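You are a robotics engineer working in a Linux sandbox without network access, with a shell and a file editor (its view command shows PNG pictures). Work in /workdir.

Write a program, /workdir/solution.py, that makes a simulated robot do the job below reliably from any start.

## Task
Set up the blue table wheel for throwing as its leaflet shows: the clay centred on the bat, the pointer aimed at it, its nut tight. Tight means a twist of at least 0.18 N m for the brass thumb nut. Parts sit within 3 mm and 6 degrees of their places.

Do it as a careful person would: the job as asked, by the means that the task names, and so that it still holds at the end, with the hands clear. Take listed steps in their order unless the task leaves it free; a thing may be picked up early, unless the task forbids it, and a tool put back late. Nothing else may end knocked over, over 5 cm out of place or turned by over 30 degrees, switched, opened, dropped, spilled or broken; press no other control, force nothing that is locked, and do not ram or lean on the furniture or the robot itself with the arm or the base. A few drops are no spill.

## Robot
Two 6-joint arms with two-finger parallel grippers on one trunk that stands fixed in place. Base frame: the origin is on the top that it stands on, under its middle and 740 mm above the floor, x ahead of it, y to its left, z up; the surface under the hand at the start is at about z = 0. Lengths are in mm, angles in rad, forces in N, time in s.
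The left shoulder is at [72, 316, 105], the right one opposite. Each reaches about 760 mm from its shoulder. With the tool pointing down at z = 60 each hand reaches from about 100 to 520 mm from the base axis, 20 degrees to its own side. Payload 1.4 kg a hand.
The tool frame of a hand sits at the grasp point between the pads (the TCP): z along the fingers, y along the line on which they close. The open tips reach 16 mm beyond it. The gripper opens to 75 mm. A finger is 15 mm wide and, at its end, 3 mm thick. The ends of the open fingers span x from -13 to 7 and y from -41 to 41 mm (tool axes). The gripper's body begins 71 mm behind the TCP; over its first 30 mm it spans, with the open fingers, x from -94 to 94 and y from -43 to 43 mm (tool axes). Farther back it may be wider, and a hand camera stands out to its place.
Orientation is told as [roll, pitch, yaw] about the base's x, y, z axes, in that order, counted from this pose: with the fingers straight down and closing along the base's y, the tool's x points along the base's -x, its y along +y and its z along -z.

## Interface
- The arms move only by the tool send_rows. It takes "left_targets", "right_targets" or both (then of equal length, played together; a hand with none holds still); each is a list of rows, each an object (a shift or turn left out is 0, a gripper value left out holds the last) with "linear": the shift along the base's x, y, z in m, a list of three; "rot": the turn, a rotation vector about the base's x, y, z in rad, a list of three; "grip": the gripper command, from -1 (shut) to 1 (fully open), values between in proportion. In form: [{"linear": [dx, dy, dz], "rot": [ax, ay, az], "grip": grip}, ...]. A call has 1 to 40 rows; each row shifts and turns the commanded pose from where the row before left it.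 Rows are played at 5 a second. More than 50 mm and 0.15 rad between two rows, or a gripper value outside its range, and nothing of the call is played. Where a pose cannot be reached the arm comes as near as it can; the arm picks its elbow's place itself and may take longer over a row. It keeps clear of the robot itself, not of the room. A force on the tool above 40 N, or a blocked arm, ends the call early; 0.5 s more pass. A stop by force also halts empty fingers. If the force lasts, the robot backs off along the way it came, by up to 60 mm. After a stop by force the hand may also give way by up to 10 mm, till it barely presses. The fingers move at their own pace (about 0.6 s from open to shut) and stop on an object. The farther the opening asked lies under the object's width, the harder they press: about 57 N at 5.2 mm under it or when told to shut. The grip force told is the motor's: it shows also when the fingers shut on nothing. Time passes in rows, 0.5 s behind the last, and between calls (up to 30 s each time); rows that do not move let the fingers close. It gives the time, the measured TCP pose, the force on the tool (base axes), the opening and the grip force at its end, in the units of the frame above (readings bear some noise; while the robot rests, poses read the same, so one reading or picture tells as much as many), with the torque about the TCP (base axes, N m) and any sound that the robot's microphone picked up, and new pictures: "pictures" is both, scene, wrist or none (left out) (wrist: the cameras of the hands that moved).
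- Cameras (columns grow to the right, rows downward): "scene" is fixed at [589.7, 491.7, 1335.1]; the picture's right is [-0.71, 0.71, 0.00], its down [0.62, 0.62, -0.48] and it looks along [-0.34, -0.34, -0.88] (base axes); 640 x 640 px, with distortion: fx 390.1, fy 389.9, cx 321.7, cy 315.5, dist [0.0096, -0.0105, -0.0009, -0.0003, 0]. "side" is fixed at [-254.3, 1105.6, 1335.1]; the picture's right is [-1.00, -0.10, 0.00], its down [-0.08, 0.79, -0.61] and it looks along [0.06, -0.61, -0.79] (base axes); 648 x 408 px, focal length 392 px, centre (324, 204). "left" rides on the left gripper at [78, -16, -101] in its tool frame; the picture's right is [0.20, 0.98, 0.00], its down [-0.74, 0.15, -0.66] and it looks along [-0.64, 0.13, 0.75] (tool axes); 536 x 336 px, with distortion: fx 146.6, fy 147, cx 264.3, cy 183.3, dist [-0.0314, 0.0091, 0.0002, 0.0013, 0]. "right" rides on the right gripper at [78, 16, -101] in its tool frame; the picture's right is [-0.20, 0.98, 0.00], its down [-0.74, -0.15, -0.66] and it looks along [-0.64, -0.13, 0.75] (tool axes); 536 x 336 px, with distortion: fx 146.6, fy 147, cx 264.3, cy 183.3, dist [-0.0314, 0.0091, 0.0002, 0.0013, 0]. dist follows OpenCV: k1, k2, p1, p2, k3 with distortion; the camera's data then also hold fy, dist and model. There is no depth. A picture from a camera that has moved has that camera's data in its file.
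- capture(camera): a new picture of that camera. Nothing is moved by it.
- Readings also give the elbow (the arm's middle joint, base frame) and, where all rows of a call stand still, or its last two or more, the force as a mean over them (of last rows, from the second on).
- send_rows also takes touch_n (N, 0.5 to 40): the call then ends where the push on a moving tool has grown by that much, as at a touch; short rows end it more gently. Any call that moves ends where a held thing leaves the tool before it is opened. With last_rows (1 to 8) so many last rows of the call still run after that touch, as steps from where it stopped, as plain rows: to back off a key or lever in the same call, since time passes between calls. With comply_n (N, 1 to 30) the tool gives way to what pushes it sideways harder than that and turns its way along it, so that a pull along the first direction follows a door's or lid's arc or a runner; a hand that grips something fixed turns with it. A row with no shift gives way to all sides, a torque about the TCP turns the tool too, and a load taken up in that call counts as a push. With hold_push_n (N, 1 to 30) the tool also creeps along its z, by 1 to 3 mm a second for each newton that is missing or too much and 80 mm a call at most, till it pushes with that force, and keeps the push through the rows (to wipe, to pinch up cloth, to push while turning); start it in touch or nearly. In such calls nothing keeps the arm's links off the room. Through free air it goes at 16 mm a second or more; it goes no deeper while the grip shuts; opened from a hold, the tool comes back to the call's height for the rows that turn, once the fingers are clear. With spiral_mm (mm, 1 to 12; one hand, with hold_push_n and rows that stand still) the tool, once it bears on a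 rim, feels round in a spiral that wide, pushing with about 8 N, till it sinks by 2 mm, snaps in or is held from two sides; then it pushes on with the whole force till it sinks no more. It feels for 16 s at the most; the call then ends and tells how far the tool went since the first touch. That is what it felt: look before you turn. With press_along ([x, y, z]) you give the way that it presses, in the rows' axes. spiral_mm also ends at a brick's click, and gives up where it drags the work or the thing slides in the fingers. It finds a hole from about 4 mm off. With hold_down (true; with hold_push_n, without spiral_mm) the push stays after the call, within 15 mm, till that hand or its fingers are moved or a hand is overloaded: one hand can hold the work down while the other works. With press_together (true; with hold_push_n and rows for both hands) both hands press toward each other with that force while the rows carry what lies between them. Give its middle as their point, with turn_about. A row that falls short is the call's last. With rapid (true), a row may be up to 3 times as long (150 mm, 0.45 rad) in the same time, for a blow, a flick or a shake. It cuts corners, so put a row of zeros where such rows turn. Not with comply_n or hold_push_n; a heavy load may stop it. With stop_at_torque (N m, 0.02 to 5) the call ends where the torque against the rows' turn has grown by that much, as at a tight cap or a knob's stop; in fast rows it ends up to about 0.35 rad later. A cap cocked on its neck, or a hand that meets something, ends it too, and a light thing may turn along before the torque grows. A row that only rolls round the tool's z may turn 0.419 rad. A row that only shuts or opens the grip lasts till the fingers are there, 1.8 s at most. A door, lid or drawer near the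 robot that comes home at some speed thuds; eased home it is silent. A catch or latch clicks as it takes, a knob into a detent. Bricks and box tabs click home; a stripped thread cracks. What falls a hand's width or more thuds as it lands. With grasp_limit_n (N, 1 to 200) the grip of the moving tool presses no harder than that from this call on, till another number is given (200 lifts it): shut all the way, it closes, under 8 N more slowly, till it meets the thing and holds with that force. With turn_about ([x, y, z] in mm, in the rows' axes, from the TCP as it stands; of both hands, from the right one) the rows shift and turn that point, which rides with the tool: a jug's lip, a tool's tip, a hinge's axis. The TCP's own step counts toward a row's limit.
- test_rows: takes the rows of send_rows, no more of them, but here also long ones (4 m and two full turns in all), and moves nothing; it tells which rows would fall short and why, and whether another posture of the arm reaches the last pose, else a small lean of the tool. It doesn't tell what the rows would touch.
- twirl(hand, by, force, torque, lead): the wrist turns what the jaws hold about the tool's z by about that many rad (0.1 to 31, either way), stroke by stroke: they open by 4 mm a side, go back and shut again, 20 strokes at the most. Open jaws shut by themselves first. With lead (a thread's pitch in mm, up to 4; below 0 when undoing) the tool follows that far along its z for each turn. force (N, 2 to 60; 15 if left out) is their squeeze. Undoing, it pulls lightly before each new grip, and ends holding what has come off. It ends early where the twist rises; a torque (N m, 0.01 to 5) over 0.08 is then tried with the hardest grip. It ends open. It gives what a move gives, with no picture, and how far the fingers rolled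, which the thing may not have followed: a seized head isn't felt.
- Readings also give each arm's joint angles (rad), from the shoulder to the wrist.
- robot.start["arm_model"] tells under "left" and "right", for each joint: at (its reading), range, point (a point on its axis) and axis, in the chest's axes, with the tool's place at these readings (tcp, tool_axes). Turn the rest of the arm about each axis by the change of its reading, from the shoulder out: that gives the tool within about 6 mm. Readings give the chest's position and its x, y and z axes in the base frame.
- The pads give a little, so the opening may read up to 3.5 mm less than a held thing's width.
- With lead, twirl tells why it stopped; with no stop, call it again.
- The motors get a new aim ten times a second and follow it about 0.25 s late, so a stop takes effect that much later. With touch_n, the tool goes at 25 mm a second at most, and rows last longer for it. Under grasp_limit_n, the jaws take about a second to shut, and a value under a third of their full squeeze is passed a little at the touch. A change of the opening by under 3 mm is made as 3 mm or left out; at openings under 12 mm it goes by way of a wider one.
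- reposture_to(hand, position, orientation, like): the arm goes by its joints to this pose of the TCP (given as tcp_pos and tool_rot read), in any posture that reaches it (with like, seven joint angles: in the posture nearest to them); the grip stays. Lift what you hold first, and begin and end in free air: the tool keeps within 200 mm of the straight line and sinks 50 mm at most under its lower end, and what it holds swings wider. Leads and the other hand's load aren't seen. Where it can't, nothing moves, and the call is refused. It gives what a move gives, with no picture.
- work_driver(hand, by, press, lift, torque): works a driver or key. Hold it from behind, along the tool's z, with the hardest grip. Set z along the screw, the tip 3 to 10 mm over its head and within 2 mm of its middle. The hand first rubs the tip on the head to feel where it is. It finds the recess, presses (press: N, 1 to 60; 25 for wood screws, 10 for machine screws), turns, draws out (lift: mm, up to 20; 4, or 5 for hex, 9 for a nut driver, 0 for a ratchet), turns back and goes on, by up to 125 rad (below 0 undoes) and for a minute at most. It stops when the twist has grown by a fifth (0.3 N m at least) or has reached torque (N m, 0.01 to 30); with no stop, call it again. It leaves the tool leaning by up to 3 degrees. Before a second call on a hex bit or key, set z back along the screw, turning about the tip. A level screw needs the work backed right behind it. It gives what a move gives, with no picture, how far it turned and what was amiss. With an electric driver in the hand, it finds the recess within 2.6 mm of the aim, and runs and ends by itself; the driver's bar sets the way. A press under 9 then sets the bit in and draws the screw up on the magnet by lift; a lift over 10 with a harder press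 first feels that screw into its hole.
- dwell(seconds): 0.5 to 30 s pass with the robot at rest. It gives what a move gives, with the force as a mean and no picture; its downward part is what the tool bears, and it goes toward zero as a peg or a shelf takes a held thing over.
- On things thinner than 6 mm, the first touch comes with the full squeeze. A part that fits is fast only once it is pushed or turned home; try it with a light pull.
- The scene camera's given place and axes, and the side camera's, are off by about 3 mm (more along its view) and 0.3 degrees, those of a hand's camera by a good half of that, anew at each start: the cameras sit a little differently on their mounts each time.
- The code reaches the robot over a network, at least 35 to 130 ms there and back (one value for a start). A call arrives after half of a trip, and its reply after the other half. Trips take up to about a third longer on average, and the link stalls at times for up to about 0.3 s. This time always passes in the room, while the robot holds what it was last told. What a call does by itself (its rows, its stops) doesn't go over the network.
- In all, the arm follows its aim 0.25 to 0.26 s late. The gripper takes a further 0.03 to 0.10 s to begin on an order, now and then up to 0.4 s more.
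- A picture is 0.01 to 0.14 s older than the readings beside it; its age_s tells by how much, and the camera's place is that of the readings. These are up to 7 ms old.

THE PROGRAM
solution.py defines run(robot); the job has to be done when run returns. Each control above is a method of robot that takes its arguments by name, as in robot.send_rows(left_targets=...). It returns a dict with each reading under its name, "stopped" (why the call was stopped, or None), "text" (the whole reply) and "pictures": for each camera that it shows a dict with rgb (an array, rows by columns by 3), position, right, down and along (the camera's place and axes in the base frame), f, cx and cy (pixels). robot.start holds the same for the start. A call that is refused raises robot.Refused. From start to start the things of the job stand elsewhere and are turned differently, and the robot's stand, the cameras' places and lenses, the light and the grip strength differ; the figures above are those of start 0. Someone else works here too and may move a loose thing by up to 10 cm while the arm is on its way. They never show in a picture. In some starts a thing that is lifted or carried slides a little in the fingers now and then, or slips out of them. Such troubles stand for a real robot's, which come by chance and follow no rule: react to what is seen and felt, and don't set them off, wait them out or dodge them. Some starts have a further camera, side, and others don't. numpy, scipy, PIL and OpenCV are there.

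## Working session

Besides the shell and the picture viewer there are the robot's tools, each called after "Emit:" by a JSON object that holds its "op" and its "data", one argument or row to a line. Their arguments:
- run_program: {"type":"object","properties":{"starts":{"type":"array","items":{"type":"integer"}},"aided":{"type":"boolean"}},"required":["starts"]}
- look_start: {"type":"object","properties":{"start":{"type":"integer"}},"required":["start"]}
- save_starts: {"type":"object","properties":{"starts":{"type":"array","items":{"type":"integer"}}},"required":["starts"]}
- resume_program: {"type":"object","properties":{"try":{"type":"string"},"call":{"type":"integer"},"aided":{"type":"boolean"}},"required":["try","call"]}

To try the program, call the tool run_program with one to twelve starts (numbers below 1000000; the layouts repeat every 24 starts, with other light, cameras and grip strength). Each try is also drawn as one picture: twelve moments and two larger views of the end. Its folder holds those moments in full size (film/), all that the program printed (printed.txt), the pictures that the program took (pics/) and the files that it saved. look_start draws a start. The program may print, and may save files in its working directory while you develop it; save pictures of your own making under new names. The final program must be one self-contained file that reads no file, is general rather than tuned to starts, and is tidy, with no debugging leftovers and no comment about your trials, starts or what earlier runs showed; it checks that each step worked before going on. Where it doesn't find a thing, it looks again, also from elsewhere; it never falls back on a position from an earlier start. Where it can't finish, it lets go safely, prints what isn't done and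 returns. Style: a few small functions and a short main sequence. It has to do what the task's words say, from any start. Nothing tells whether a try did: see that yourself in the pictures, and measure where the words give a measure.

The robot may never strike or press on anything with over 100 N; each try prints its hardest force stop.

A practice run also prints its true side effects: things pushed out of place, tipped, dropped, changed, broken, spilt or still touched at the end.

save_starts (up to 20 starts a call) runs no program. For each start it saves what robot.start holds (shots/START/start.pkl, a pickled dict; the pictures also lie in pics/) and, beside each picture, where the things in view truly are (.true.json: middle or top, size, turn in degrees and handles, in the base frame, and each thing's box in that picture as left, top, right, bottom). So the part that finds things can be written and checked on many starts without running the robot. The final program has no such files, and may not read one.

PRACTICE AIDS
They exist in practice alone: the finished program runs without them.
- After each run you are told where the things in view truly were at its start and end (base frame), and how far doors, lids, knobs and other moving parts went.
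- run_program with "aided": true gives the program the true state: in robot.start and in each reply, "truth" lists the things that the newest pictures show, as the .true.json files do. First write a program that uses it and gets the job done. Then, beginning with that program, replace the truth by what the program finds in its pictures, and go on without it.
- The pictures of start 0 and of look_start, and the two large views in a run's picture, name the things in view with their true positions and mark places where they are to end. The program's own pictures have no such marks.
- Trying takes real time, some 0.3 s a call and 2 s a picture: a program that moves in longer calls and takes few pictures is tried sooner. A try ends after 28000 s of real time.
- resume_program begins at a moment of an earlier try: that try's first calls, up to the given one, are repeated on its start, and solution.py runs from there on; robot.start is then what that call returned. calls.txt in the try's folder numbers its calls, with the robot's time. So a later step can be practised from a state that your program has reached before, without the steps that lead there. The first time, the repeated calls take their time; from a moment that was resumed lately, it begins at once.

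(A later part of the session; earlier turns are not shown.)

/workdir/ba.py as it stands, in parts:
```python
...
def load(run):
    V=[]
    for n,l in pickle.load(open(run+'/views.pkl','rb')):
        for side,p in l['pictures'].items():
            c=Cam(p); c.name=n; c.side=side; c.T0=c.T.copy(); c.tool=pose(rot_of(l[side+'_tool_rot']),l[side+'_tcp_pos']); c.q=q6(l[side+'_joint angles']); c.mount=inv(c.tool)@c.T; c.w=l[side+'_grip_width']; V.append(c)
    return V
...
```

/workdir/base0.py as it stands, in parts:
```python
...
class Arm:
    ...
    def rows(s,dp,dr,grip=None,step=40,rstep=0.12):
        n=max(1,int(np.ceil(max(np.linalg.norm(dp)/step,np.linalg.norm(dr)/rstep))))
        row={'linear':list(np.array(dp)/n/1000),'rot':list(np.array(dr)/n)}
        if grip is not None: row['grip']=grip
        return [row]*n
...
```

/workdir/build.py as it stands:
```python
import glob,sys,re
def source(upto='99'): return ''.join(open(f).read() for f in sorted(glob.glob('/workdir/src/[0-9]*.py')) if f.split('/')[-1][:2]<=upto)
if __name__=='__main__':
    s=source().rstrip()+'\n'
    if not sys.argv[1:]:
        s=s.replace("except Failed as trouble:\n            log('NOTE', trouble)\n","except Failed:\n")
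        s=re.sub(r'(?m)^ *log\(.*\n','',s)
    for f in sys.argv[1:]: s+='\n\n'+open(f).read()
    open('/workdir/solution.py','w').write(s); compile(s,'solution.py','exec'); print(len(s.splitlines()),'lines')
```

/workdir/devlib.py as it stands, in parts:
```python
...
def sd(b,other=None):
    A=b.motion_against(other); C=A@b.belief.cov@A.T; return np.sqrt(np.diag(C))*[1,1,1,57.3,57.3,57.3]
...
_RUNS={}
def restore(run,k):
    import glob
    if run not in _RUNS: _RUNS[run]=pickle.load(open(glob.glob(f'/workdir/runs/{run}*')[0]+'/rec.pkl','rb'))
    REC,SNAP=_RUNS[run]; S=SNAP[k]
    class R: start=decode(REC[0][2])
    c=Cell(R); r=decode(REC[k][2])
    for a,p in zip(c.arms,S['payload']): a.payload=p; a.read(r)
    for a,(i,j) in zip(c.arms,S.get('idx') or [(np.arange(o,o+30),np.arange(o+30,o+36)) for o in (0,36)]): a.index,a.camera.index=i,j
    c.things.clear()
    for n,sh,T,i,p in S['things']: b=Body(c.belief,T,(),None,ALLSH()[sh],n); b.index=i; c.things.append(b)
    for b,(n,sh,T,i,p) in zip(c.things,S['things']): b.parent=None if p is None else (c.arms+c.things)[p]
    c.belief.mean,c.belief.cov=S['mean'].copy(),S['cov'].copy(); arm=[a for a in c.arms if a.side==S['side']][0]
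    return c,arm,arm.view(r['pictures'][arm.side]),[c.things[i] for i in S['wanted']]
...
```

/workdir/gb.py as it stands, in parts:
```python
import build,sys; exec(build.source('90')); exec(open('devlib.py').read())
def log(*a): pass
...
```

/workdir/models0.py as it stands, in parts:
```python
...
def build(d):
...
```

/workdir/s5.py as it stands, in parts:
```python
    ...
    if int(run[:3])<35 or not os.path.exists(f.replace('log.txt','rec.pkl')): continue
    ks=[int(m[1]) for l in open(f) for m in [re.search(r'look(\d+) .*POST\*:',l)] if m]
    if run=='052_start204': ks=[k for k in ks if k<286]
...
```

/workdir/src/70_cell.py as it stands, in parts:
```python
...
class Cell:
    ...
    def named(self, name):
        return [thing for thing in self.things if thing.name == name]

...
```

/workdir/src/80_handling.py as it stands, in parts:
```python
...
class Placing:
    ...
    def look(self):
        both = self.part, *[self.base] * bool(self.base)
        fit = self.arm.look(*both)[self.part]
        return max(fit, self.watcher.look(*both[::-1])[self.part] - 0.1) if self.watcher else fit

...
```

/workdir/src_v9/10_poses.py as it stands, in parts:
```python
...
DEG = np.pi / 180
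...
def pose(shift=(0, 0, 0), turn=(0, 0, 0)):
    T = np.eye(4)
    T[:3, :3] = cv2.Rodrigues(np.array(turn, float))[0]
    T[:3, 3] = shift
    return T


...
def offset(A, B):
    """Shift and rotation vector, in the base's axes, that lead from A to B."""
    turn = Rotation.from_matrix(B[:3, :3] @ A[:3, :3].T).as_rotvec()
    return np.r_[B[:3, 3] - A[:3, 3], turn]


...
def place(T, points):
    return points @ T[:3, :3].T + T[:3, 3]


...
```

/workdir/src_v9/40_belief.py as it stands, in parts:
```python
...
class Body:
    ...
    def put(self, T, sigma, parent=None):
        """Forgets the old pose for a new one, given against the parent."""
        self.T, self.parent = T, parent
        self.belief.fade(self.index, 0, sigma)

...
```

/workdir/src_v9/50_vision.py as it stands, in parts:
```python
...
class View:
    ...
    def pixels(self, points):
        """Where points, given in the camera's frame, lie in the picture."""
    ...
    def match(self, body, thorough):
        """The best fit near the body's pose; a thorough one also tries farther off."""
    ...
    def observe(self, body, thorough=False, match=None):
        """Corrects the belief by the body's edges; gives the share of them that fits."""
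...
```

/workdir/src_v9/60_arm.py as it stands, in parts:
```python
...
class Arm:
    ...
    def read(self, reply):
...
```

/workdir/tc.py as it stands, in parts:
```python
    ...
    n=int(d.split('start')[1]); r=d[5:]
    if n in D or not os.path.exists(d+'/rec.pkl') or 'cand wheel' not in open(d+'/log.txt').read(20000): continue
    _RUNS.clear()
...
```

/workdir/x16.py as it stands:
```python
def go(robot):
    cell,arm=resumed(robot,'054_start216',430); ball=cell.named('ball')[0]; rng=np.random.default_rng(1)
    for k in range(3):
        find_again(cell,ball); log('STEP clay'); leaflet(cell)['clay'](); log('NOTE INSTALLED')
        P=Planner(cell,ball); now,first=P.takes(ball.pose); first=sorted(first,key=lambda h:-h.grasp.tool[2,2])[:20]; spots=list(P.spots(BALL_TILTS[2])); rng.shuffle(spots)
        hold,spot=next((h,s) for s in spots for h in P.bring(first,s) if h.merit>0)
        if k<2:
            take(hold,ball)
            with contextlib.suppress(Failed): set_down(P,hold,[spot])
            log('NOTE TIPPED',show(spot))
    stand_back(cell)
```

View /workdir/v/z.png

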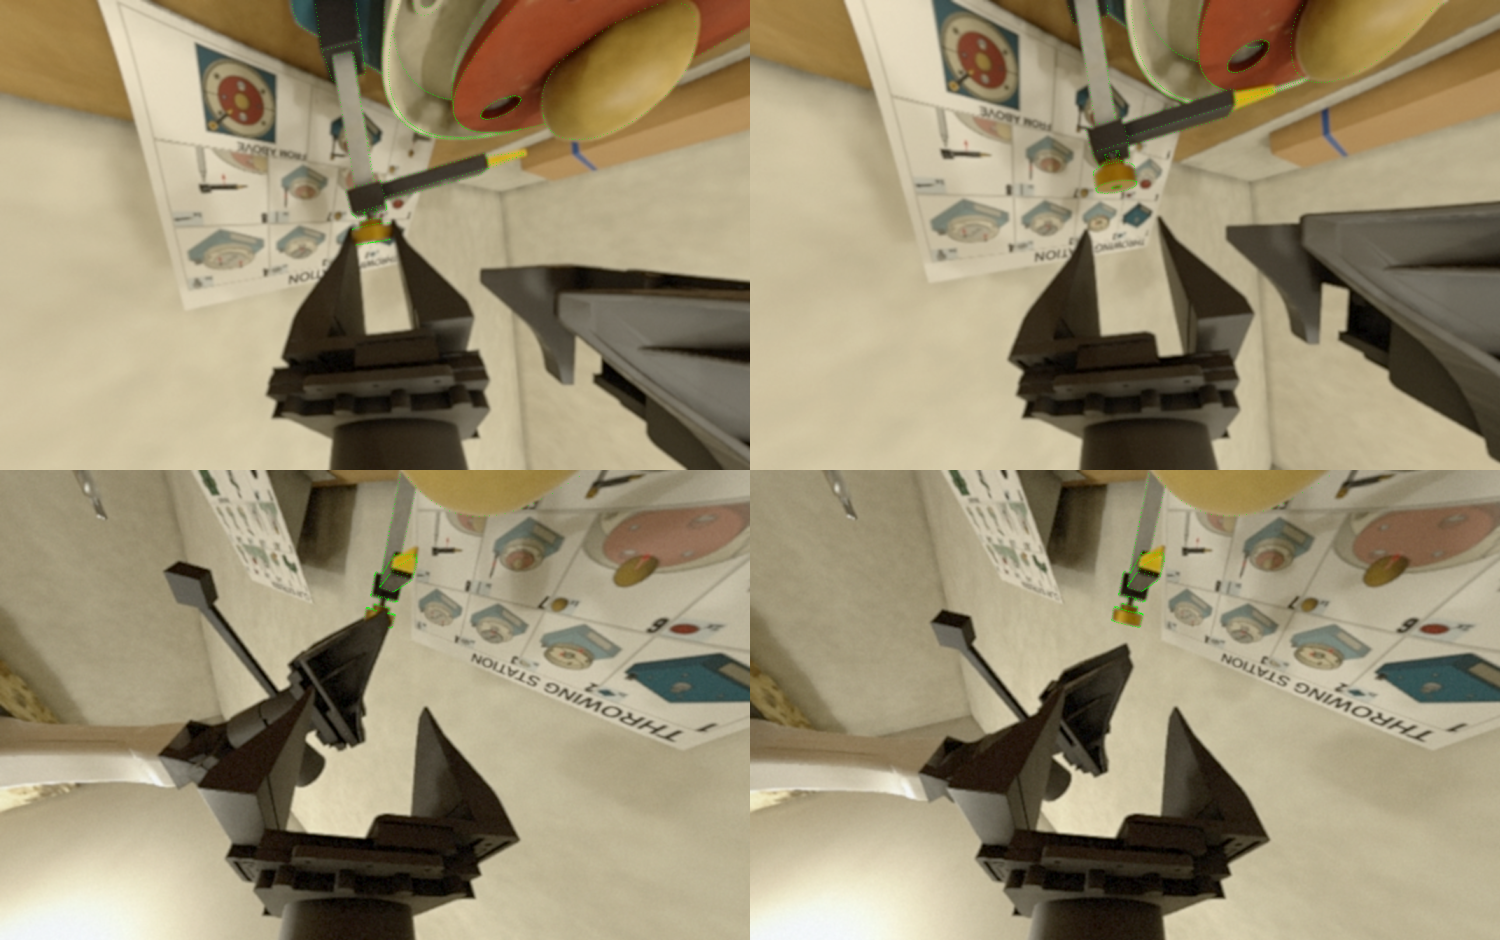

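```bash
cd /workdir && cat > tb.py <<'E'
import build,sys; exec(build.source('90')); exec(open('devlib.py').read())
def log(*a): pass
def free(run,k):
    c,arm,view,wanted=restore(run,k); b=c.named('ball')[0]; bat=c.named('bat')[0]; w=c.named('wheel')[0]
    if b.parent is not bat: return
    c.things.remove(b); arm.look(*[x for x in wanted if x is not b],view=view); c.things.append(b)
    b.put(b.local,[4,4,.2,.005,.005,.01],bat); f=view.observe(b,True); m=view.match(b,False)
    return f'{k}{arm.side[0]} fit {f:.2f} n{m.support:.0f} at {(inv(w.pose)@b.pose)[:3,3]} sd {sd(b,bat)[:2]} bat {(inv(w.pose)@bat.pose)[:2,3]} eye {(arm.camera.pose[:3,3]-b.middle).round()}'
if __name__=='__main__':
    for k in sys.argv[2:]: print(free(sys.argv[1],int(k)))
E
python tb.py 056_start232 249 250 270 271 282 288 299 303 304 324 339 340 344 367 377 381 385 442 554 563 593 607
```

```text
249r fit 0.53 n40 at [ -0.51   2.92 123.56] sd [0.52 0.46] bat [-0.68  1.26] eye [-102.  -82.   79.]
250l fit 0.86 n32 at [ -1.91   2.92 123.64] sd [1.14 1.62] bat [-0.74  1.26] eye [-135.  198.   26.]
270l fit 0.60 n41 at [ -1.33   3.64 123.63] sd [0.31 0.44] bat [-0.68  1.34] eye [-41. 111.  89.]
271r fit 0.58 n53 at [ -1.28  -0.27 123.63] sd [0.27 0.88] bat [-0.7   1.32] eye [   1. -187.   63.]
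282r fit 0.73 n47 at [ -0.04   1.91 123.35] sd [0.23 1.4 ] bat [-0.53  1.38] eye [   4. -187.   19.]
288l fit 0.57 n40 at [ -1.17   3.68 123.3 ] sd [0.29 0.43] bat [-0.48  1.43] eye [-42. 111.  89.]
299r fit 0.77 n69 at [ -0.42   1.43 123.56] sd [0.23 2.06] bat [-0.5   1.49] eye [   2. -193.   -7.]
303r fit 0.72 n51 at [ -1.4    0.28 123.35] sd [0.22 1.54] bat [-0.51  1.51] eye [ -21. -216.   34.]
304l fit 0.52 n37 at [ -1.21   3.22 123.3 ] sd [0.32 0.51] bat [-0.5  1.5] eye [-41. 112.  89.]
324r fit 0.53 n21 at [ -0.4    0.32 123.35] sd [0.6  3.08] bat [-0.51  1.48] eye [ -36. -309.   43.]
339l fit 0.40 n9 at [ -0.     2.53 123.31] sd [1.14 0.71] bat [-0.47  1.48] eye [-24. -13.  87.]
340r fit 0.51 n21 at [ -0.52   1.78 123.34] sd [0.47 2.91] bat [-0.47  1.48] eye [ -36. -311.   43.]
344r fit 0.51 n20 at [ -0.47   1.9  123.35] sd [0.47 2.88] bat [-0.47  1.48] eye [ -36. -312.   43.]
367r fit 0.52 n36 at [ -1.02   1.05 123.32] sd [0.34 0.76] bat [-0.47  1.49] eye [  -0. -194.   98.]
377r fit 0.56 n49 at [ -1.07   0.94 123.29] sd [0.28 0.81] bat [-0.46  1.48] eye [  -2. -189.   70.]
381r fit 0.77 n37 at [ -3.     4.26 123.21] sd [0.29 0.66] bat [-0.46  1.48] eye [   1. -191.  102.]
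385l fit 0.65 n26 at [ -3.37   3.94 123.23] sd [0.34 0.53] bat [-0.45  1.48] eye [ -25. -156.  102.]
442l fit 0.61 n30 at [ -2.94   4.26 123.21] sd [0.3  0.65] bat [-0.41  1.46] eye [ -23. -157.   74.]
554l fit 0.56 n21 at [ -3.43   2.19 123.2 ] sd [0.33 0.31] bat [-0.33  1.41] eye [-35.  12. 121.]
563l fit 0.53 n27 at [ -3.02   2.19 123.17] sd [0.33 0.28] bat [-0.3   1.46] eye [-47.  -1.  96.]
593l fit 0.54 n15 at [ -3.81   2.55 123.14] sd [0.35 0.32] bat [-0.29  1.47] eye [-37.  11. 123.]
607l fit 0.58 n20 at [ -3.02   1.85 123.15] sd [0.31 0.29] bat [-0.26  1.46] eye [-35.  14. 124.]
```

```bash
cd /workdir && python - <<'E'
import sys; sys.argv=['x']
exec(open('/workdir/zm.py').read().split("if __name__")[0])
I={}
for k in (366,372,375,378,382):
    c,arm,view,wanted=restore('056_start232',k); I[k]=view.image[:130,200:460,::-1]
g=lambda a:cv2.resize(np.uint8(np.clip(a,0,255)),None,fx=2.5,fy=2.5)
cv2.imwrite('v/z.png',np.vstack([np.hstack([g(I[378]*1.4),g(I[382]*1.4)]),np.hstack([g(128+3*(I[378]-I[375])),g(128+3*(I[382]-I[378]))])]))
R=_RUNS['056_start232'][0]
for k in (376,379,380,381): print(k,[l for l in R[k][2]['text'].split('\n') if l and not l.startswith(('left_','right_','chest'))])
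E
```

```text
376 ['time: 725.9', "right joints allow a turn about the tool's z of: [2.094, -1.92]"]
379 ['time: 729.3', "right joints allow a turn about the tool's z of: [2.094, -1.92]"]
380 ['time: 730.7', "right joints allow a turn about the tool's z of: [2.094, -1.92]"]
381 ['time: 731.5', "right joints allow a turn about the tool's z of: [2.094, -1.92]"]
```

View /workdir/v/z.png

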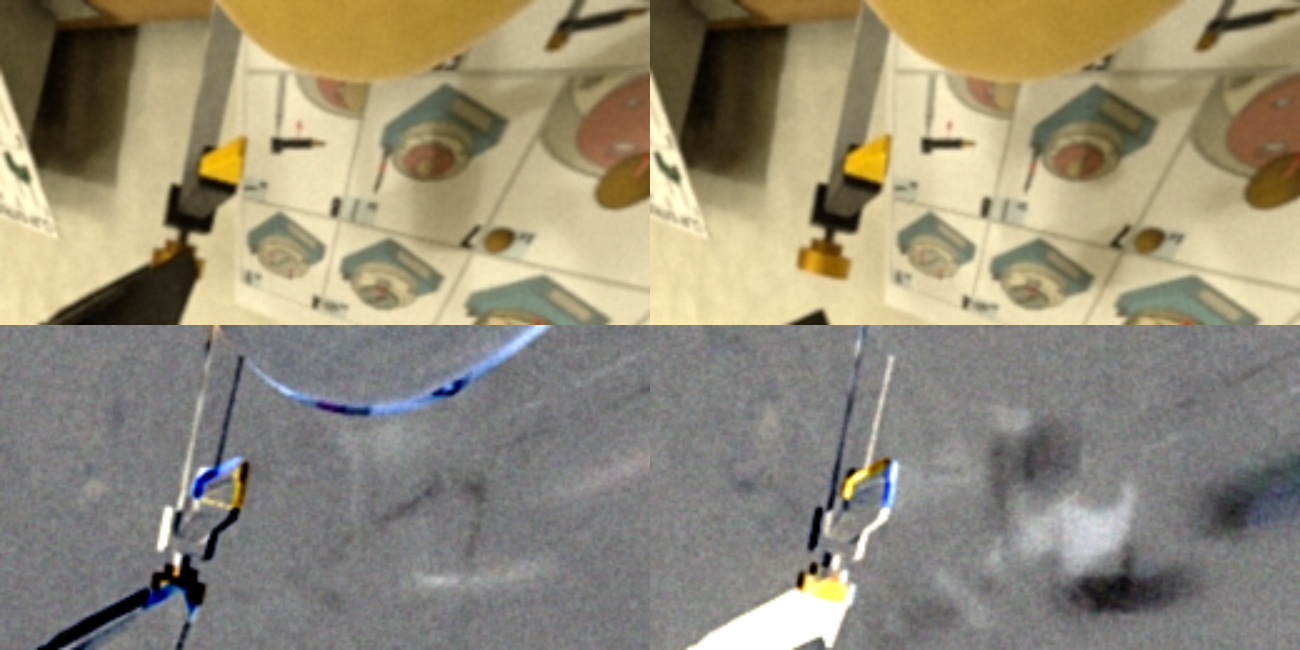

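```bash
cd /workdir && cat > df.py <<'E'
import sys
exec(open('/workdir/zm.py').read().split("if __name__")[0])
run=sys.argv[1]; rows=[]
for seq in sys.argv[2:]:
    ks=[int(k) for k in seq.split(',')]; I=[]
    for k in ks:
        c,arm,view,wanted=restore(run,k)
        if not I: uv=np.int32(view.pixels(place(inv(view.camera.pose),c.named('ball')[0].middle))); u=np.clip(uv[0]-100,0,336); v=np.clip(uv[1]-70,0,196)
        I.append(view.image[v:v+140,u:u+200,::-1])
    ims=[I[0]*1.3]+[128+3*(b-a) for a,b in zip(I,I[1:])]; ims=[np.ascontiguousarray(np.uint8(np.clip(a,0,255))) for a in ims]
    for a,k in zip(ims,ks): cv2.putText(a,str(k),(2,135),0,.5,(255,0,255))
    rows.append(np.hstack(ims+[ims[0]*0]*(7-len(ims))))
cv2.imwrite('v/z.png',np.vstack(rows))
E
python df.py 056_start232 270,272,276,280,283,286,288 288,292,297,300,304 324,326,329,333,336,340,344 366,368,372,375,378,382
```

```text
(no output)
```

View /workdir/v/z.png

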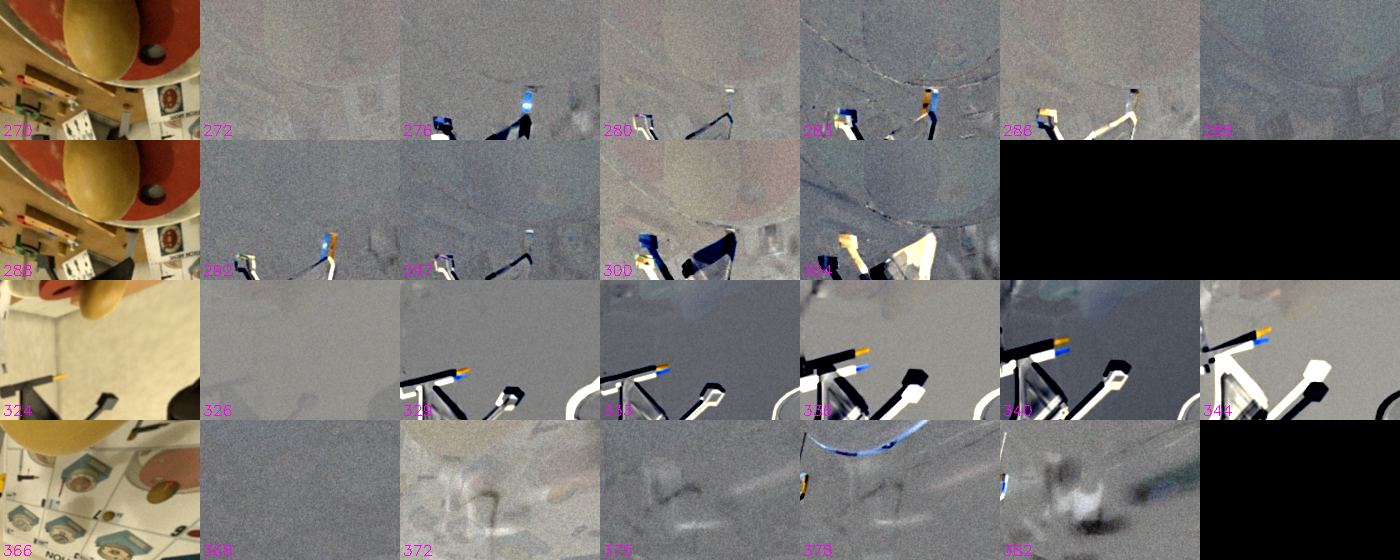

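```bash
cd /workdir && cat > tb2.py <<'E'
from tb import *
import glob,re,tb
for d in sorted(glob.glob('runs/05[46]_*')):
    r=d[5:]; L=open(d+'/log.txt').read()
    if 'STEP aiming' not in L: continue
    tb._RUNS.clear(); fr=re.findall(r'FREE \[([^\]]*)\]',L.split('STEP clay')[1].split('STEP post')[0])[-1].split()[:2]
    k1=[int(k) for k in re.findall(r'look(\d+)',L.split('STEP clay')[1].split('STEP post')[0])][-2:]
    k2=[int(k) for k in re.findall(r'look(\d+)',L.split('STEP aiming')[1])][-1:]
    print(r[-3:],fr,*[re.sub(r' +',' ',re.sub(r' 12\d\.\d* *\] sd.*bat',']',free(r,k) or '')).split('eye')[0] for k in k1+k2],sep='|')
E
timeout 570 python tb2.py
```

```text
204|['1.11', '-0.22']|266l fit 0.72 n39 at [ 1.87 -0.26] [ 1.1 -0.1] |267r fit 0.78 n32 at [ 2.06 -2.57] [ 1.12 -0.08] |654l fit 0.46 n24 at [ 0.36 0.28] [ 0.58 -0.16] 
217|['-0.06', '-0.61']|257l fit 0.50 n25 at [ 0.74 -1.11] [ 0.19 -0.7 ] |258r fit 0.89 n37 at [ -2.25 -3.9 ] [ 0.18 -0.7 ] |636l fit 0.46 n26 at [ 0.82 -1.47] [ 0.13 -1.16] 
223|['0.32', '-0.13']|216r fit 0.69 n53 at [ -0.17 0.27] [-0.04 0.78] |217l fit 0.89 n34 at [ 0.22 0.86] [-0.03 0.74] |537l fit 0.77 n25 at [ 0.98 0.64] [0.15 1.11] 
224|['-0.45', '0.39']|281l fit 0.91 n59 at [ -1.69 1.65] [-0.87 1.02] |282r fit 0.93 n29 at [ -2.27 -1.5 ] [-0.87 0.97] |632l fit 0.77 n20 at [ -1.61 -0.47] [-1.02 0.73] 
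226|['-0.54', '-0.71']|233l fit 0.61 n49 at [ -1.23 -0.04] [0.51 0.24] |234r fit 0.88 n37 at [ -2.24 -3.38] [0.45 0.26] |536l fit 0.61 n26 at [ -0.72 -0.63] [0.25 0.4 ] 
228|['0.01', '0.14']|218l fit 0.42 n24 at [ 1.51 0.1 ] [1.54 0.31] |219r fit 0.87 n36 at [ -0.93 -2.56] [1.54 0.31] |640l fit 0.44 n20 at [ 0.28 0.14] [1.05 0.4 ] 
229|['0.35', '1.05']|287r fit 0.65 n52 at [ 0.77 -0.32] [ 1.47 -0.28] |288l fit 0.92 n34 at [ -1.58 2.13] [ 1.47 -0.22] |609l fit 0.81 n27 at [ 2.34 1. ] [ 1.51 -0.37] 
230|['0.42', '-0.31']|257l fit 0.57 n32 at [ 0.06 -0.58] [ 0.2 -1.15] |258r fit 0.89 n36 at [ -0.21 -4.16] [ 0.2 -1.17] |655l fit 0.84 n32 at [ 1.56 -0.66] [-0.16 -0.91] 
231|['0.54', '-0.3']|244l fit 0.69 n45 at [ 0.6 -0.07] [0.55 0.55] |245r fit 0.74 n23 at [ -0.07 -1.77] [0.53 0.54] |572l fit 0.67 n24 at [ 1.41 -0.03] [0.26 0.35] 
232|['-0.32', '1.17']|249r fit 0.53 n40 at [ -0.51 2.92] [-0.68 1.26] |250l fit 0.86 n32 at [ -1.91 2.92] [-0.74 1.26] |607l fit 0.58 n20 at [ -3.02 1.85] [-0.26 1.46] 
233|['1.13', '-0.42']|275r fit 0.71 n50 at [ 1.14 -1.12] [ 0.2 -0.5] |276l fit 0.91 n43 at [ -0.47 1.89] [ 0.16 -0.53] |669l fit 0.70 n22 at [ 2.58 -0.36] [ 0.25 -0.16] 
234|['0.43', '0.03']|263l fit 0.62 n42 at [ 0.23 1.93] [-0.01 2.14] |264r fit 0.84 n30 at [ -1.58 -0.19] [-0.01 2.15] |612l fit 0.57 n22 at [ 0.63 2.7 ] [-0.1 2.02] 
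236|['0.27', '-0.52']|304l fit 0.65 n52 at [ -0.68 0.36] [-0.19 1.4 ] |305r fit 0.88 n36 at [ -0.31 -2.14] [-0.22 1.4 ] |933l fit 0.82 n30 at [ 1.57 -0.47] [0.01 1.47] 
237|['-0.31', '0.11']|210r fit 0.72 n54 at [ -1.24 0.13] [-0.46 0.97] |211l fit 0.91 n38 at [ -0.74 0.81] [-0.46 0.96] |545l fit 0.59 n19 at [ -0.67 1.65] [-0.25 1.36] 
238|['1.04', '0.37']|305l fit 0.74 n44 at [ 1.02 1.4 ] [-0.58 1.91] |306r fit 0.90 n29 at [ 0.42 -0.99] [-0.6 1.92] |658l fit 0.96 n27 at [ 1.48 1.3 ] [-0.69 1.83] 
239|['-0.57', '-0.54']|291l fit 0.57 n31 at [ -0.78 0.62] [0.32 1.33] |292r fit 0.85 n34 at [ -0.81 -1.45] [0.24 1.34] |638l fit 0.87 n30 at [ 0.06 -0.02] [0.09 1.11] 
240|['-0.66', '0.2']|277l fit 0.85 n54 at [ -0.71 -0.19] [ 1.7 -1.22] |278r fit 0.82 n25 at [ 0.72 -2.22] [ 1.62 -1.21] |707l fit 0.92 n29 at [ 2.11 -0.61] [ 1.27 -1.19] 
241|['-0.63', '0.33']|235l fit 0.82 n55 at [ -0.41 0.19] [ 0.9 -0.82] |236r fit 0.90 n29 at [ -1.01 -1.89] [ 0.84 -0.79] |639l fit 0.72 n18 at [ 0.43 -0.87] [ 0.57 -0.85] 
242|['-0.53', '-0.8']|304r fit 0.55 n42 at [ -1.2 -1.34] [-1.63 -0.14] |305l fit 0.88 n42 at [ -3.85 1.47] [-1.64 -0.18] |628l fit 0.62 n25 at [ -1.01 0.31] [-1.64 0.13] 
243|['0.51', '0.68']|264l fit 0.66 n47 at [ -0.38 1.5 ] [-0.38 0.99] |265r fit 0.84 n27 at [ -0.78 -0.6 ] [-0.37 0.98] |606l fit 0.90 n29 at [ 0.98 1.44] [-0.45 0.85] 
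```

```bash
cd /workdir && for n in 232 233 234 236 237 238 239 240 241 242 243; do echo "$n: $(sed -n '/STEP aiming/,$p' runs/056_start$n/log.txt | grep AIM | sed -E 's/ +/ /g; s/ AIM //' | tr '\n' ' ')"; done; sed -n '/STEP aiming/,$p' runs/056_start237/log.txt | sed -E 's/ +/ /g' | cut -c1-220 | head -30
```

```text
232: 0.7 [-2.41 1.08 -0.02 -0.48 -1.3 -2.25] 0.77 [-1.46 -0.04 0.38 -0.2 -0.9 -2.18] 0.77 [-1.26 0.37 0.01 -0.07 -0.75 -0.73] 
233: 0.8 [-1.66 0.54 1.47 -0.71 -1.11 -4.75] 0.79 [-1.91 0.93 0.01 -0.4 -1.12 -1.54] 0.74 [-1.33 0.72 0.01 -0.43 -0.72 -1.68] 
234: 0.82 [ 0.08 0.02 0.03 -0.03 -0.03 0.43] 
236: 0.55 [-0.97 0.11 -0. 0.01 -0.48 -3.08] 0.8 [-0.71 0.45 0.03 -0.19 -0.43 -0.34] 
237: 0.69 [-1.87 0.05 1.79 -0.03 -0.65 -4.83] 0.77 [-1.51 0.71 0.02 -0.44 -0.85 -1.49] 
238: 0.79 [-0.6 -0.08 1.25 -0.59 -0.33 -5.29] 0.87 [ 0.35 -0.68 0.06 0.33 0.07 -0.78] 
239: 0.75 [-0.66 -0.78 1.09 -0.14 -0.22 -5. ] 0.78 [-0.84 0.4 0.01 -0.25 -0.47 -0.66] 
240: 0.8 [-1.34 1.48 1.38 -0.53 -0.69 -4.18] 0.83 [-1.4 1.64 -0.04 -0.69 -0.82 -1.85] 0.82 [-1.71 1.42 -0.03 -0.63 -0.97 -1.79] 0.78 [-1.15 0.93 -0.02 -0.36 -0.69 -1.9 ] 
241: 0.72 [-0.23 0.42 0.04 -0.25 -0.21 -2.25] 0.81 [-0.15 -0.11 0.32 -0.19 -0.01 0.53] 
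242: 0.77 [-0.36 -0.45 0.05 0.09 -0.25 -3.26] 0.79 [-0.82 -0.81 0.02 0.35 -0.47 0.68] 
243: 0.61 [-0.23 -0.57 0.01 0.36 -0.16 -2.29] 0.8 [-0.68 -0.82 0.03 0.37 -0.42 -0.23] 
STEP aiming the pointer
 route 1.0 211.0
537 t919.0 l n2 at [434.7 74.5 221.2] want [1.1 2. 2.9] lag [-0.3 0.6 1.1] F [ 2.9 -1.7 1.9] M [-0.01, 0.04, 0.01] w 42.8 0.0 
 look538 l [ 0.1 0.2 0.3 -0.1 -0. 0.1] WHEE:0.90 POIN:0.69([-0.6 1.1 1.8]3.3) POST:0.94([-0.1 -0.2 0. ]8.1) head:0.73 pan:0.92 pan:0.99 bat:0.89 rest:0.72 rack:0.86 pin:0.42 ball:0.72 nut:0.86
 AIM 0.69 [-1.87 0.05 1.79 -0.03 -0.65 -4.83]
539 t921.7 l n5 {'touch_n': 10} at [435.7 73.8 194.6] want [ 0.4 -1.2 -26. ] lag [ 0.8 -0. -0.5] F [ 2.4 -1.2 0.6] M [-0.02, 0.02, 0.01] w 42.8 0.0 
540 t922.4 l n1 {'touch_n': 10} at [435. 73.5 195.3] want [-0.6 0. 0.4] lag [-0.1 -0.3 0.3] F [ 2. -0.8 0.7] M [0.03, -0.02, -0.02] w 42.8 0.0 
541 t925.5 l n1 {'grasp_limit_n': 15} at [435.3 72.9 195.5] want [0. 0. 0.] lag [ 0.3 -0.5 0.2] F [-1.4 0.7 0.5] M [0.04, 0.01, -0.02] w 11.2 20.9 
542 t926.9 l n4 at [439. 68.2 199.9] want [ 3.6 -4.2 4.5] lag [-0.2 -0.2 0.7] F [-1.8 2.2 -2.1] M [-0.11, -0.04, -0.06] w 11.2 20.4 
543 t927.8 l n1 at [439.6 67.9 200.3] want [0. 0. 0.] lag [ 0.5 -0.3 0.5] F [-2.4 1.1 -0.7] M [-0.02, 0.03, -0.01] w 42.0 0.0 
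544 t928.5 l n1 at [439. 67.4 225.4] want [ 0. 0.2 24.9] lag [-0.5 -0.5 0.2] F [-1.9 0.8 -1.8] M [0.01, -0.02, -0.03] w 42.0 0.0 
 look545 l [ 0.5 0.9 -0. -0. 0. 0.1] WHEE:0.89 POIN:0.77([-0. -0. 0.]2.1) POST:0.86 head:0.82 pan:0.93 pan:0.95 bat:0.88 rest:0.70 rack:0.83 pin:0.51 ball:0.75 nut:0.83
 AIM 0.77 [-1.51 0.71 0.02 -0.44 -0.85 -1.49]
546 t930.6 r n1 at [ 330.6 -425.8 240.4] want [0. 0. 0.] lag [ 0. 0.1 -0.1] F [-0.6 0.6 -1. ] M [-0.03, -0.04, 0.0] w 52.1 0.0 
547 t931.6 l n1 at [439.5 68.7 225. ] want [0. 0. 0.] lag [ 0.3 -0.2 1.3] F [-1.6 1. -1.8] M [-0.02, -0.03, -0.03] w 48.2 0.0 
 route 1.0 236.0
548 t937.1 l n25 at [331.1 426.7 242.1] want [-111.4 343.9 18.5] lag [ 1.9 1.4 -0.3] F [ 0.5 -0.2 0. ] M [0.0, -0.04, 0.0] w 48.2 0.1 
```

```bash
cd /workdir && cat > ga.py <<'E'
import build,sys,glob,re; exec(build.source('90')); exec(open('devlib.py').read())
def log(*a): pass
for d in sorted(glob.glob('runs/05[346]_*')):
    r=d[5:]; L=open(d+'/log.txt').read() if os.path.exists(d+'/rec.pkl') else ''
    if 'STEP aiming' not in L: continue
    _RUNS.clear(); ks=[int(k) for k in re.findall(r'look(\d+)',L.split('STEP aiming')[1])]; out=[]
    for k in sorted({ks[0],ks[-1]}):
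        c,arm,view,wanted=restore(r,k); w,po,pt,nut=[c.named(n)[0] for n in('wheel','post','pointer','nut')]
        po.put(po.T,[.3,.3,.8,.02,.02,.06],w); arm.look(*wanted,view=view)
        a=offset(w.pose@po.T,po.pose); b=offset(w.pose@po.T@pt.T,pt.pose)
        out.append(f'post z{a[2]:4.1f} yaw{a[5]/DEG:5.1f} | ptr {b[0]:4.1f} {b[1]:4.1f} {b[2]:4.1f} yaw{b[5]/DEG:5.1f}')
    print(r[-3:],'  ->  '.join(out))
E
timeout 570 python ga.py
```

```text
205 post z 0.6 yaw  3.3 | ptr -3.0  2.7  1.4 yaw  6.7  ->  post z 0.5 yaw -7.2 | ptr -0.0 -0.5  0.6 yaw  1.0
218 post z 0.3 yaw -4.9 | ptr -0.4 -0.8  0.3 yaw -3.2  ->  post z 0.1 yaw -0.5 | ptr -1.1 -0.2  0.2 yaw -0.6
219 post z 0.1 yaw -8.7 | ptr -0.1 -0.9  0.1 yaw -2.1  ->  post z 0.4 yaw  2.0 | ptr -0.7 -0.5  0.5 yaw -0.8
220 post z 0.9 yaw -7.6 | ptr -0.6 -0.1  1.7 yaw -5.1  ->  post z 1.0 yaw  2.3 | ptr -0.6  0.0  1.0 yaw -0.3
221 post z 0.8 yaw -7.5 | ptr -1.2 -0.1  0.8 yaw -6.0  ->  post z 0.3 yaw  1.2 | ptr -0.7 -0.2  0.3 yaw -1.0
222 post z 0.8 yaw  2.0 | ptr -1.7  1.4  0.8 yaw  3.3  ->  post z 0.8 yaw -5.4 | ptr -0.5  0.2  0.8 yaw -0.4
225 post z 1.2 yaw -5.8 | ptr -0.9 -0.3  1.8 yaw -4.9  ->  post z 0.9 yaw  1.3 | ptr -0.8 -0.2  1.0 yaw  0.1
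227 post z 1.0 yaw -6.3 | ptr -0.8 -0.2  1.7 yaw -5.4  ->  post z 0.8 yaw  1.1 | ptr -0.8 -0.1  0.8 yaw -0.1
204 post z-0.2 yaw  1.0 | ptr -0.3 -0.8 -0.2 yaw -2.7  ->  post z 0.5 yaw  1.6 | ptr -0.3 -0.3  0.6 yaw -0.8
217 post z 1.2 yaw  1.4 | ptr -1.8  0.1  1.1 yaw -3.0  ->  post z 1.2 yaw  1.0 | ptr -2.1  0.5  1.2 yaw -0.4
223 post z 1.1 yaw -5.7 | ptr -1.0  0.1  1.5 yaw -4.3  ->  post z 1.2 yaw -4.7 | ptr -0.9  0.1  1.2 yaw -0.7
224 post z 1.2 yaw  1.4 | ptr -2.0  1.0  2.2 yaw -4.0  ->  post z 0.8 yaw  1.2 | ptr -0.6 -0.0  0.9 yaw -0.7
226 post z 0.5 yaw  1.3 | ptr -1.1 -0.2  1.2 yaw -3.9  ->  post z 1.0 yaw -1.7 | ptr -1.6  0.5  1.0 yaw -1.0
228 post z 0.7 yaw  1.5 | ptr -1.2 -0.3  1.9 yaw -4.2  ->  post z 0.8 yaw  1.4 | ptr -1.7  0.7  0.8 yaw -0.3
229 post z 0.2 yaw  1.1 | ptr  0.5 -0.7  0.2 yaw -3.0  ->  post z 0.3 yaw  0.9 | ptr -0.3 -0.1  0.3 yaw -0.3
230 post z-0.5 yaw  2.4 | ptr  2.9 -2.3 -0.5 yaw  5.0  ->  post z 0.6 yaw  2.0 | ptr -0.2  0.3  0.6 yaw  0.3
231 post z 0.8 yaw -8.5 | ptr -0.8 -0.6  0.8 yaw -6.2  ->  post z 0.7 yaw  2.3 | ptr -0.5 -0.1  0.7 yaw  0.0
232 post z 1.2 yaw  1.9 | ptr -3.5  1.9  1.1 yaw -2.3  ->  post z 0.6 yaw  0.6 | ptr -1.7  0.7  0.6 yaw -0.8
233 post z 0.0 yaw -6.3 | ptr -2.2  0.9  1.9 yaw -4.7  ->  post z 0.1 yaw -4.4 | ptr -1.4  0.8  0.1 yaw -1.7
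234 post z 0.4 yaw  2.2 | ptr -0.2  0.2  0.5 yaw  0.4
236 post z 0.1 yaw  1.8 | ptr -1.2  0.3  0.1 yaw -3.2  ->  post z 0.8 yaw  1.4 | ptr -1.2  0.9  0.8 yaw -0.2
237 post z 1.0 yaw -8.1 | ptr -2.3  0.5  2.6 yaw -5.1  ->  post z 0.7 yaw  2.2 | ptr -2.1  1.1  0.7 yaw -1.5
238 post z 0.5 yaw -6.8 | ptr -0.8  0.0  1.6 yaw -5.3  ->  post z 0.5 yaw  1.8 | ptr -0.2 -0.2  0.5 yaw -0.8
239 post z 0.3 yaw -8.5 | ptr -0.8 -0.7  1.3 yaw -5.0  ->  post z 0.3 yaw  1.1 | ptr -1.2  0.8  0.3 yaw -0.6
240 post z 0.4 yaw -6.0 | ptr -1.5  1.6  1.7 yaw -4.2  ->  post z 0.7 yaw -4.9 | ptr -2.2  1.9  0.6 yaw -1.9
241 post z 0.9 yaw -5.6 | ptr -1.0  1.0  0.9 yaw -2.3  ->  post z 0.6 yaw  1.7 | ptr -0.5  0.2  0.6 yaw  0.5
242 post z 0.4 yaw  0.7 | ptr -0.5 -0.1  0.4 yaw -2.9  ->  post z 0.1 yaw  1.1 | ptr -0.9 -0.8  0.1 yaw  0.7
243 post z-0.3 yaw -7.5 | ptr -0.1 -0.9 -0.2 yaw -2.9  ->  post z 0.3 yaw  2.5 | ptr -0.8 -0.8  0.4 yaw -0.3
```

```bash
cd /workdir && python - <<'E'
import json,glob
t=json.load(open(sorted(glob.glob('shots/3/pics/*scene*.true.json'))[0]))['things']
print([x for x in t if 'gauge' in x['name']])
E
cat x16.py; cat build.py; cat src/40_belief.py | sed -n 28,99p; for n in 232 234 237 240; do grep -B4 -A3 "STEP aiming" runs/056_start$n/log.txt | grep -oE "^ *(look)?[0-9]+ .{12}|STEP.*" | tr '\n' '|'; echo; done; tail -3 runs/056_start232/calls.txt | cut -c1-100; grep -cE "^[0-9]+ t|^ +look" runs/056_start232/log.txt; tail -1 runs/056_start232/log.txt | cut -c1-50
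```

```text
[{'name': 'gauge post', 'centre': [445.0, -225.0, 72.0], 'size': [12.0, 12.0, 136.0], 'yaw': -82.0, 'tilt': 0, 'foot_top_z': [4.0, 140.0], 'box': [165, 258, 175, 274]}, {'name': 'gauge pointer', 'centre': [545.0, 324.0, 8.0], 'size': [111.0, 22.0, 15.0], 'yaw': -90.0, 'tilt': 0, 'foot_top_z': [0.0, 15.0], 'box': [112, 381, 122, 406]}]
def go(robot):
    cell,arm=resumed(robot,'054_start216',430); ball=cell.named('ball')[0]; rng=np.random.default_rng(1)
    for k in range(3):
        find_again(cell,ball); log('STEP clay'); leaflet(cell)['clay'](); log('NOTE INSTALLED')
        P=Planner(cell,ball); now,first=P.takes(ball.pose); first=sorted(first,key=lambda h:-h.grasp.tool[2,2])[:20]; spots=list(P.spots(BALL_TILTS[2])); rng.shuffle(spots)
        hold,spot=next((h,s) for s in spots for h in P.bring(first,s) if h.merit>0)
        if k<2:
            take(hold,ball)
            with contextlib.suppress(Failed): set_down(P,hold,[spot])
            log('NOTE TIPPED',show(spot))
    stand_back(cell)
import glob,sys,re
def source(upto='99'): return ''.join(open(f).read() for f in sorted(glob.glob('/workdir/src/[0-9]*.py')) if f.split('/')[-1][:2]<=upto)
if __name__=='__main__':
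    s=source().rstrip()+'\n'
    if not sys.argv[1:]:
        s=s.replace("except Failed as trouble:\n            log('NOTE', trouble)\n","except Failed:\n")
        s=re.sub(r'(?m)^ *log\(.*\n','',s)
    for f in sys.argv[1:]: s+='\n\n'+open(f).read()
    open('/workdir/solution.py','w').write(s); compile(s,'solution.py','exec'); print(len(s.splitlines()),'lines')
    def learn(self, H, error, sigma):
        """Takes in that H times the change of the corrections is the error, give or take sigma."""
        gain = self.cov @ H.T @ inv(H @ self.cov @ H.T + np.diag(np.square(sigma)))
        self.mean = self.mean + gain @ error
        self.cov = self.cov - gain @ H @ self.cov


class Body:
    """Something with a pose, on the table or riding on a parent."""

    def __init__(self, belief, T, sigma=(), parent=None, shape=None, name=''):
        self.belief, self.T, self.parent, self.shape, self.name = belief, T, parent, shape, name
        self.index, self.faint = belief.add(sigma), False

    @property
    def local(self):
        return self.T @ step(self.belief.mean[self.index]) if len(self.index) else self.T

    @property
    def pose(self):
        return self.parent.pose @ self.local if self.parent else self.local

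    @property
    def middle(self):
        return place(self.pose, self.shape.middle)

    @property
    def held(self):
        return isinstance(self.parent, Arm)

    def jacobian(self):
        J = self.parent.jacobian() if self.parent else np.zeros((6, len(self.belief.mean)))
        if len(self.index):
            J[:, self.index] += adjoint(self.pose)
        return J

    def motion_against(self, other):
        """How the corrections move this body against another, in this body's axes."""
        return adjoint(inv(self.pose)) @ (self.jacobian() - (other.jacobian() if other else 0))

    def put(self, T, sigma, parent=None):
        """Forgets the old pose for a new one, given against the parent."""
        self.T, self.parent = T, parent
        self.belief.fade(self.index, 0, sigma)

    def attach(self, parent):
        """From now on the body rides on the parent, where it is."""
        belief, F = self.belief, np.eye(len(self.belief.mean))
        F[self.index] = self.motion_against(parent)
        self.T, self.parent = (inv(parent.pose) if parent else np.eye(4)) @ self.pose, parent
        belief.mean[self.index] = 0
        belief.cov = F @ belief.cov @ F.T

    @property
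    def slack(self):
        """How far the body may have moved unnoticed, and the frame in whose axes that is told."""
        return (SLIDE, self.parent.pose @ pose(8 * Z)) if self.held else (SURPRISE, self.pose)

    def spread(self, sigma, frame):
        A = adjoint(inv(self.pose) @ frame)
        return A * np.square(sigma) @ A.T

    def loosen(self, sigma, frame):
        """The body may have moved by about sigma in the frame's axes."""
        self.belief.cov[np.ix_(self.index, self.index)] += self.spread(sigma, frame)

    def settle(self, T, sigma, frame, other=None):
        """The body is known to lie at T against the other, give or take sigma in the frame's axes."""
        H = adjoint(inv(frame) @ self.pose) @ self.motion_against(other)
        self.belief.learn(H, offset(np.eye(4), inv(frame) @ T @ inv(self.pose) @ frame), sigma)


589 t1109.3 l n2|590 t1110.3 l n1|591 t1111.1 l n1|STEP aiming the pointer|592 t1115.6 l n1|   look593 l [-0.7 -1.1|
609 t1189.4 l n1|   look610 l [-0.5 -1. |STEP aiming the pointer|611 t1191.7 l n2|   look612 l [ 0.   0.3|
535 t916.5 l n13|   look536 l [-0.7 -0.9|STEP aiming the pointer|537 t919.0 l n2 |   look538 l [ 0.1  0.2|
678 t1334.9 l n2|679 t1335.9 l n1|680 t1336.6 l n1|STEP aiming the pointer|681 t1341.8 l n2|   look682 l [-0.3 -0.8|
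608 1137.7 s send_rows
609 1138.7 s send_rows
610 1144.5 s send_rows
610
610 t1144.5 l n26  at [330.3 425.5 241.8] want [-1
```

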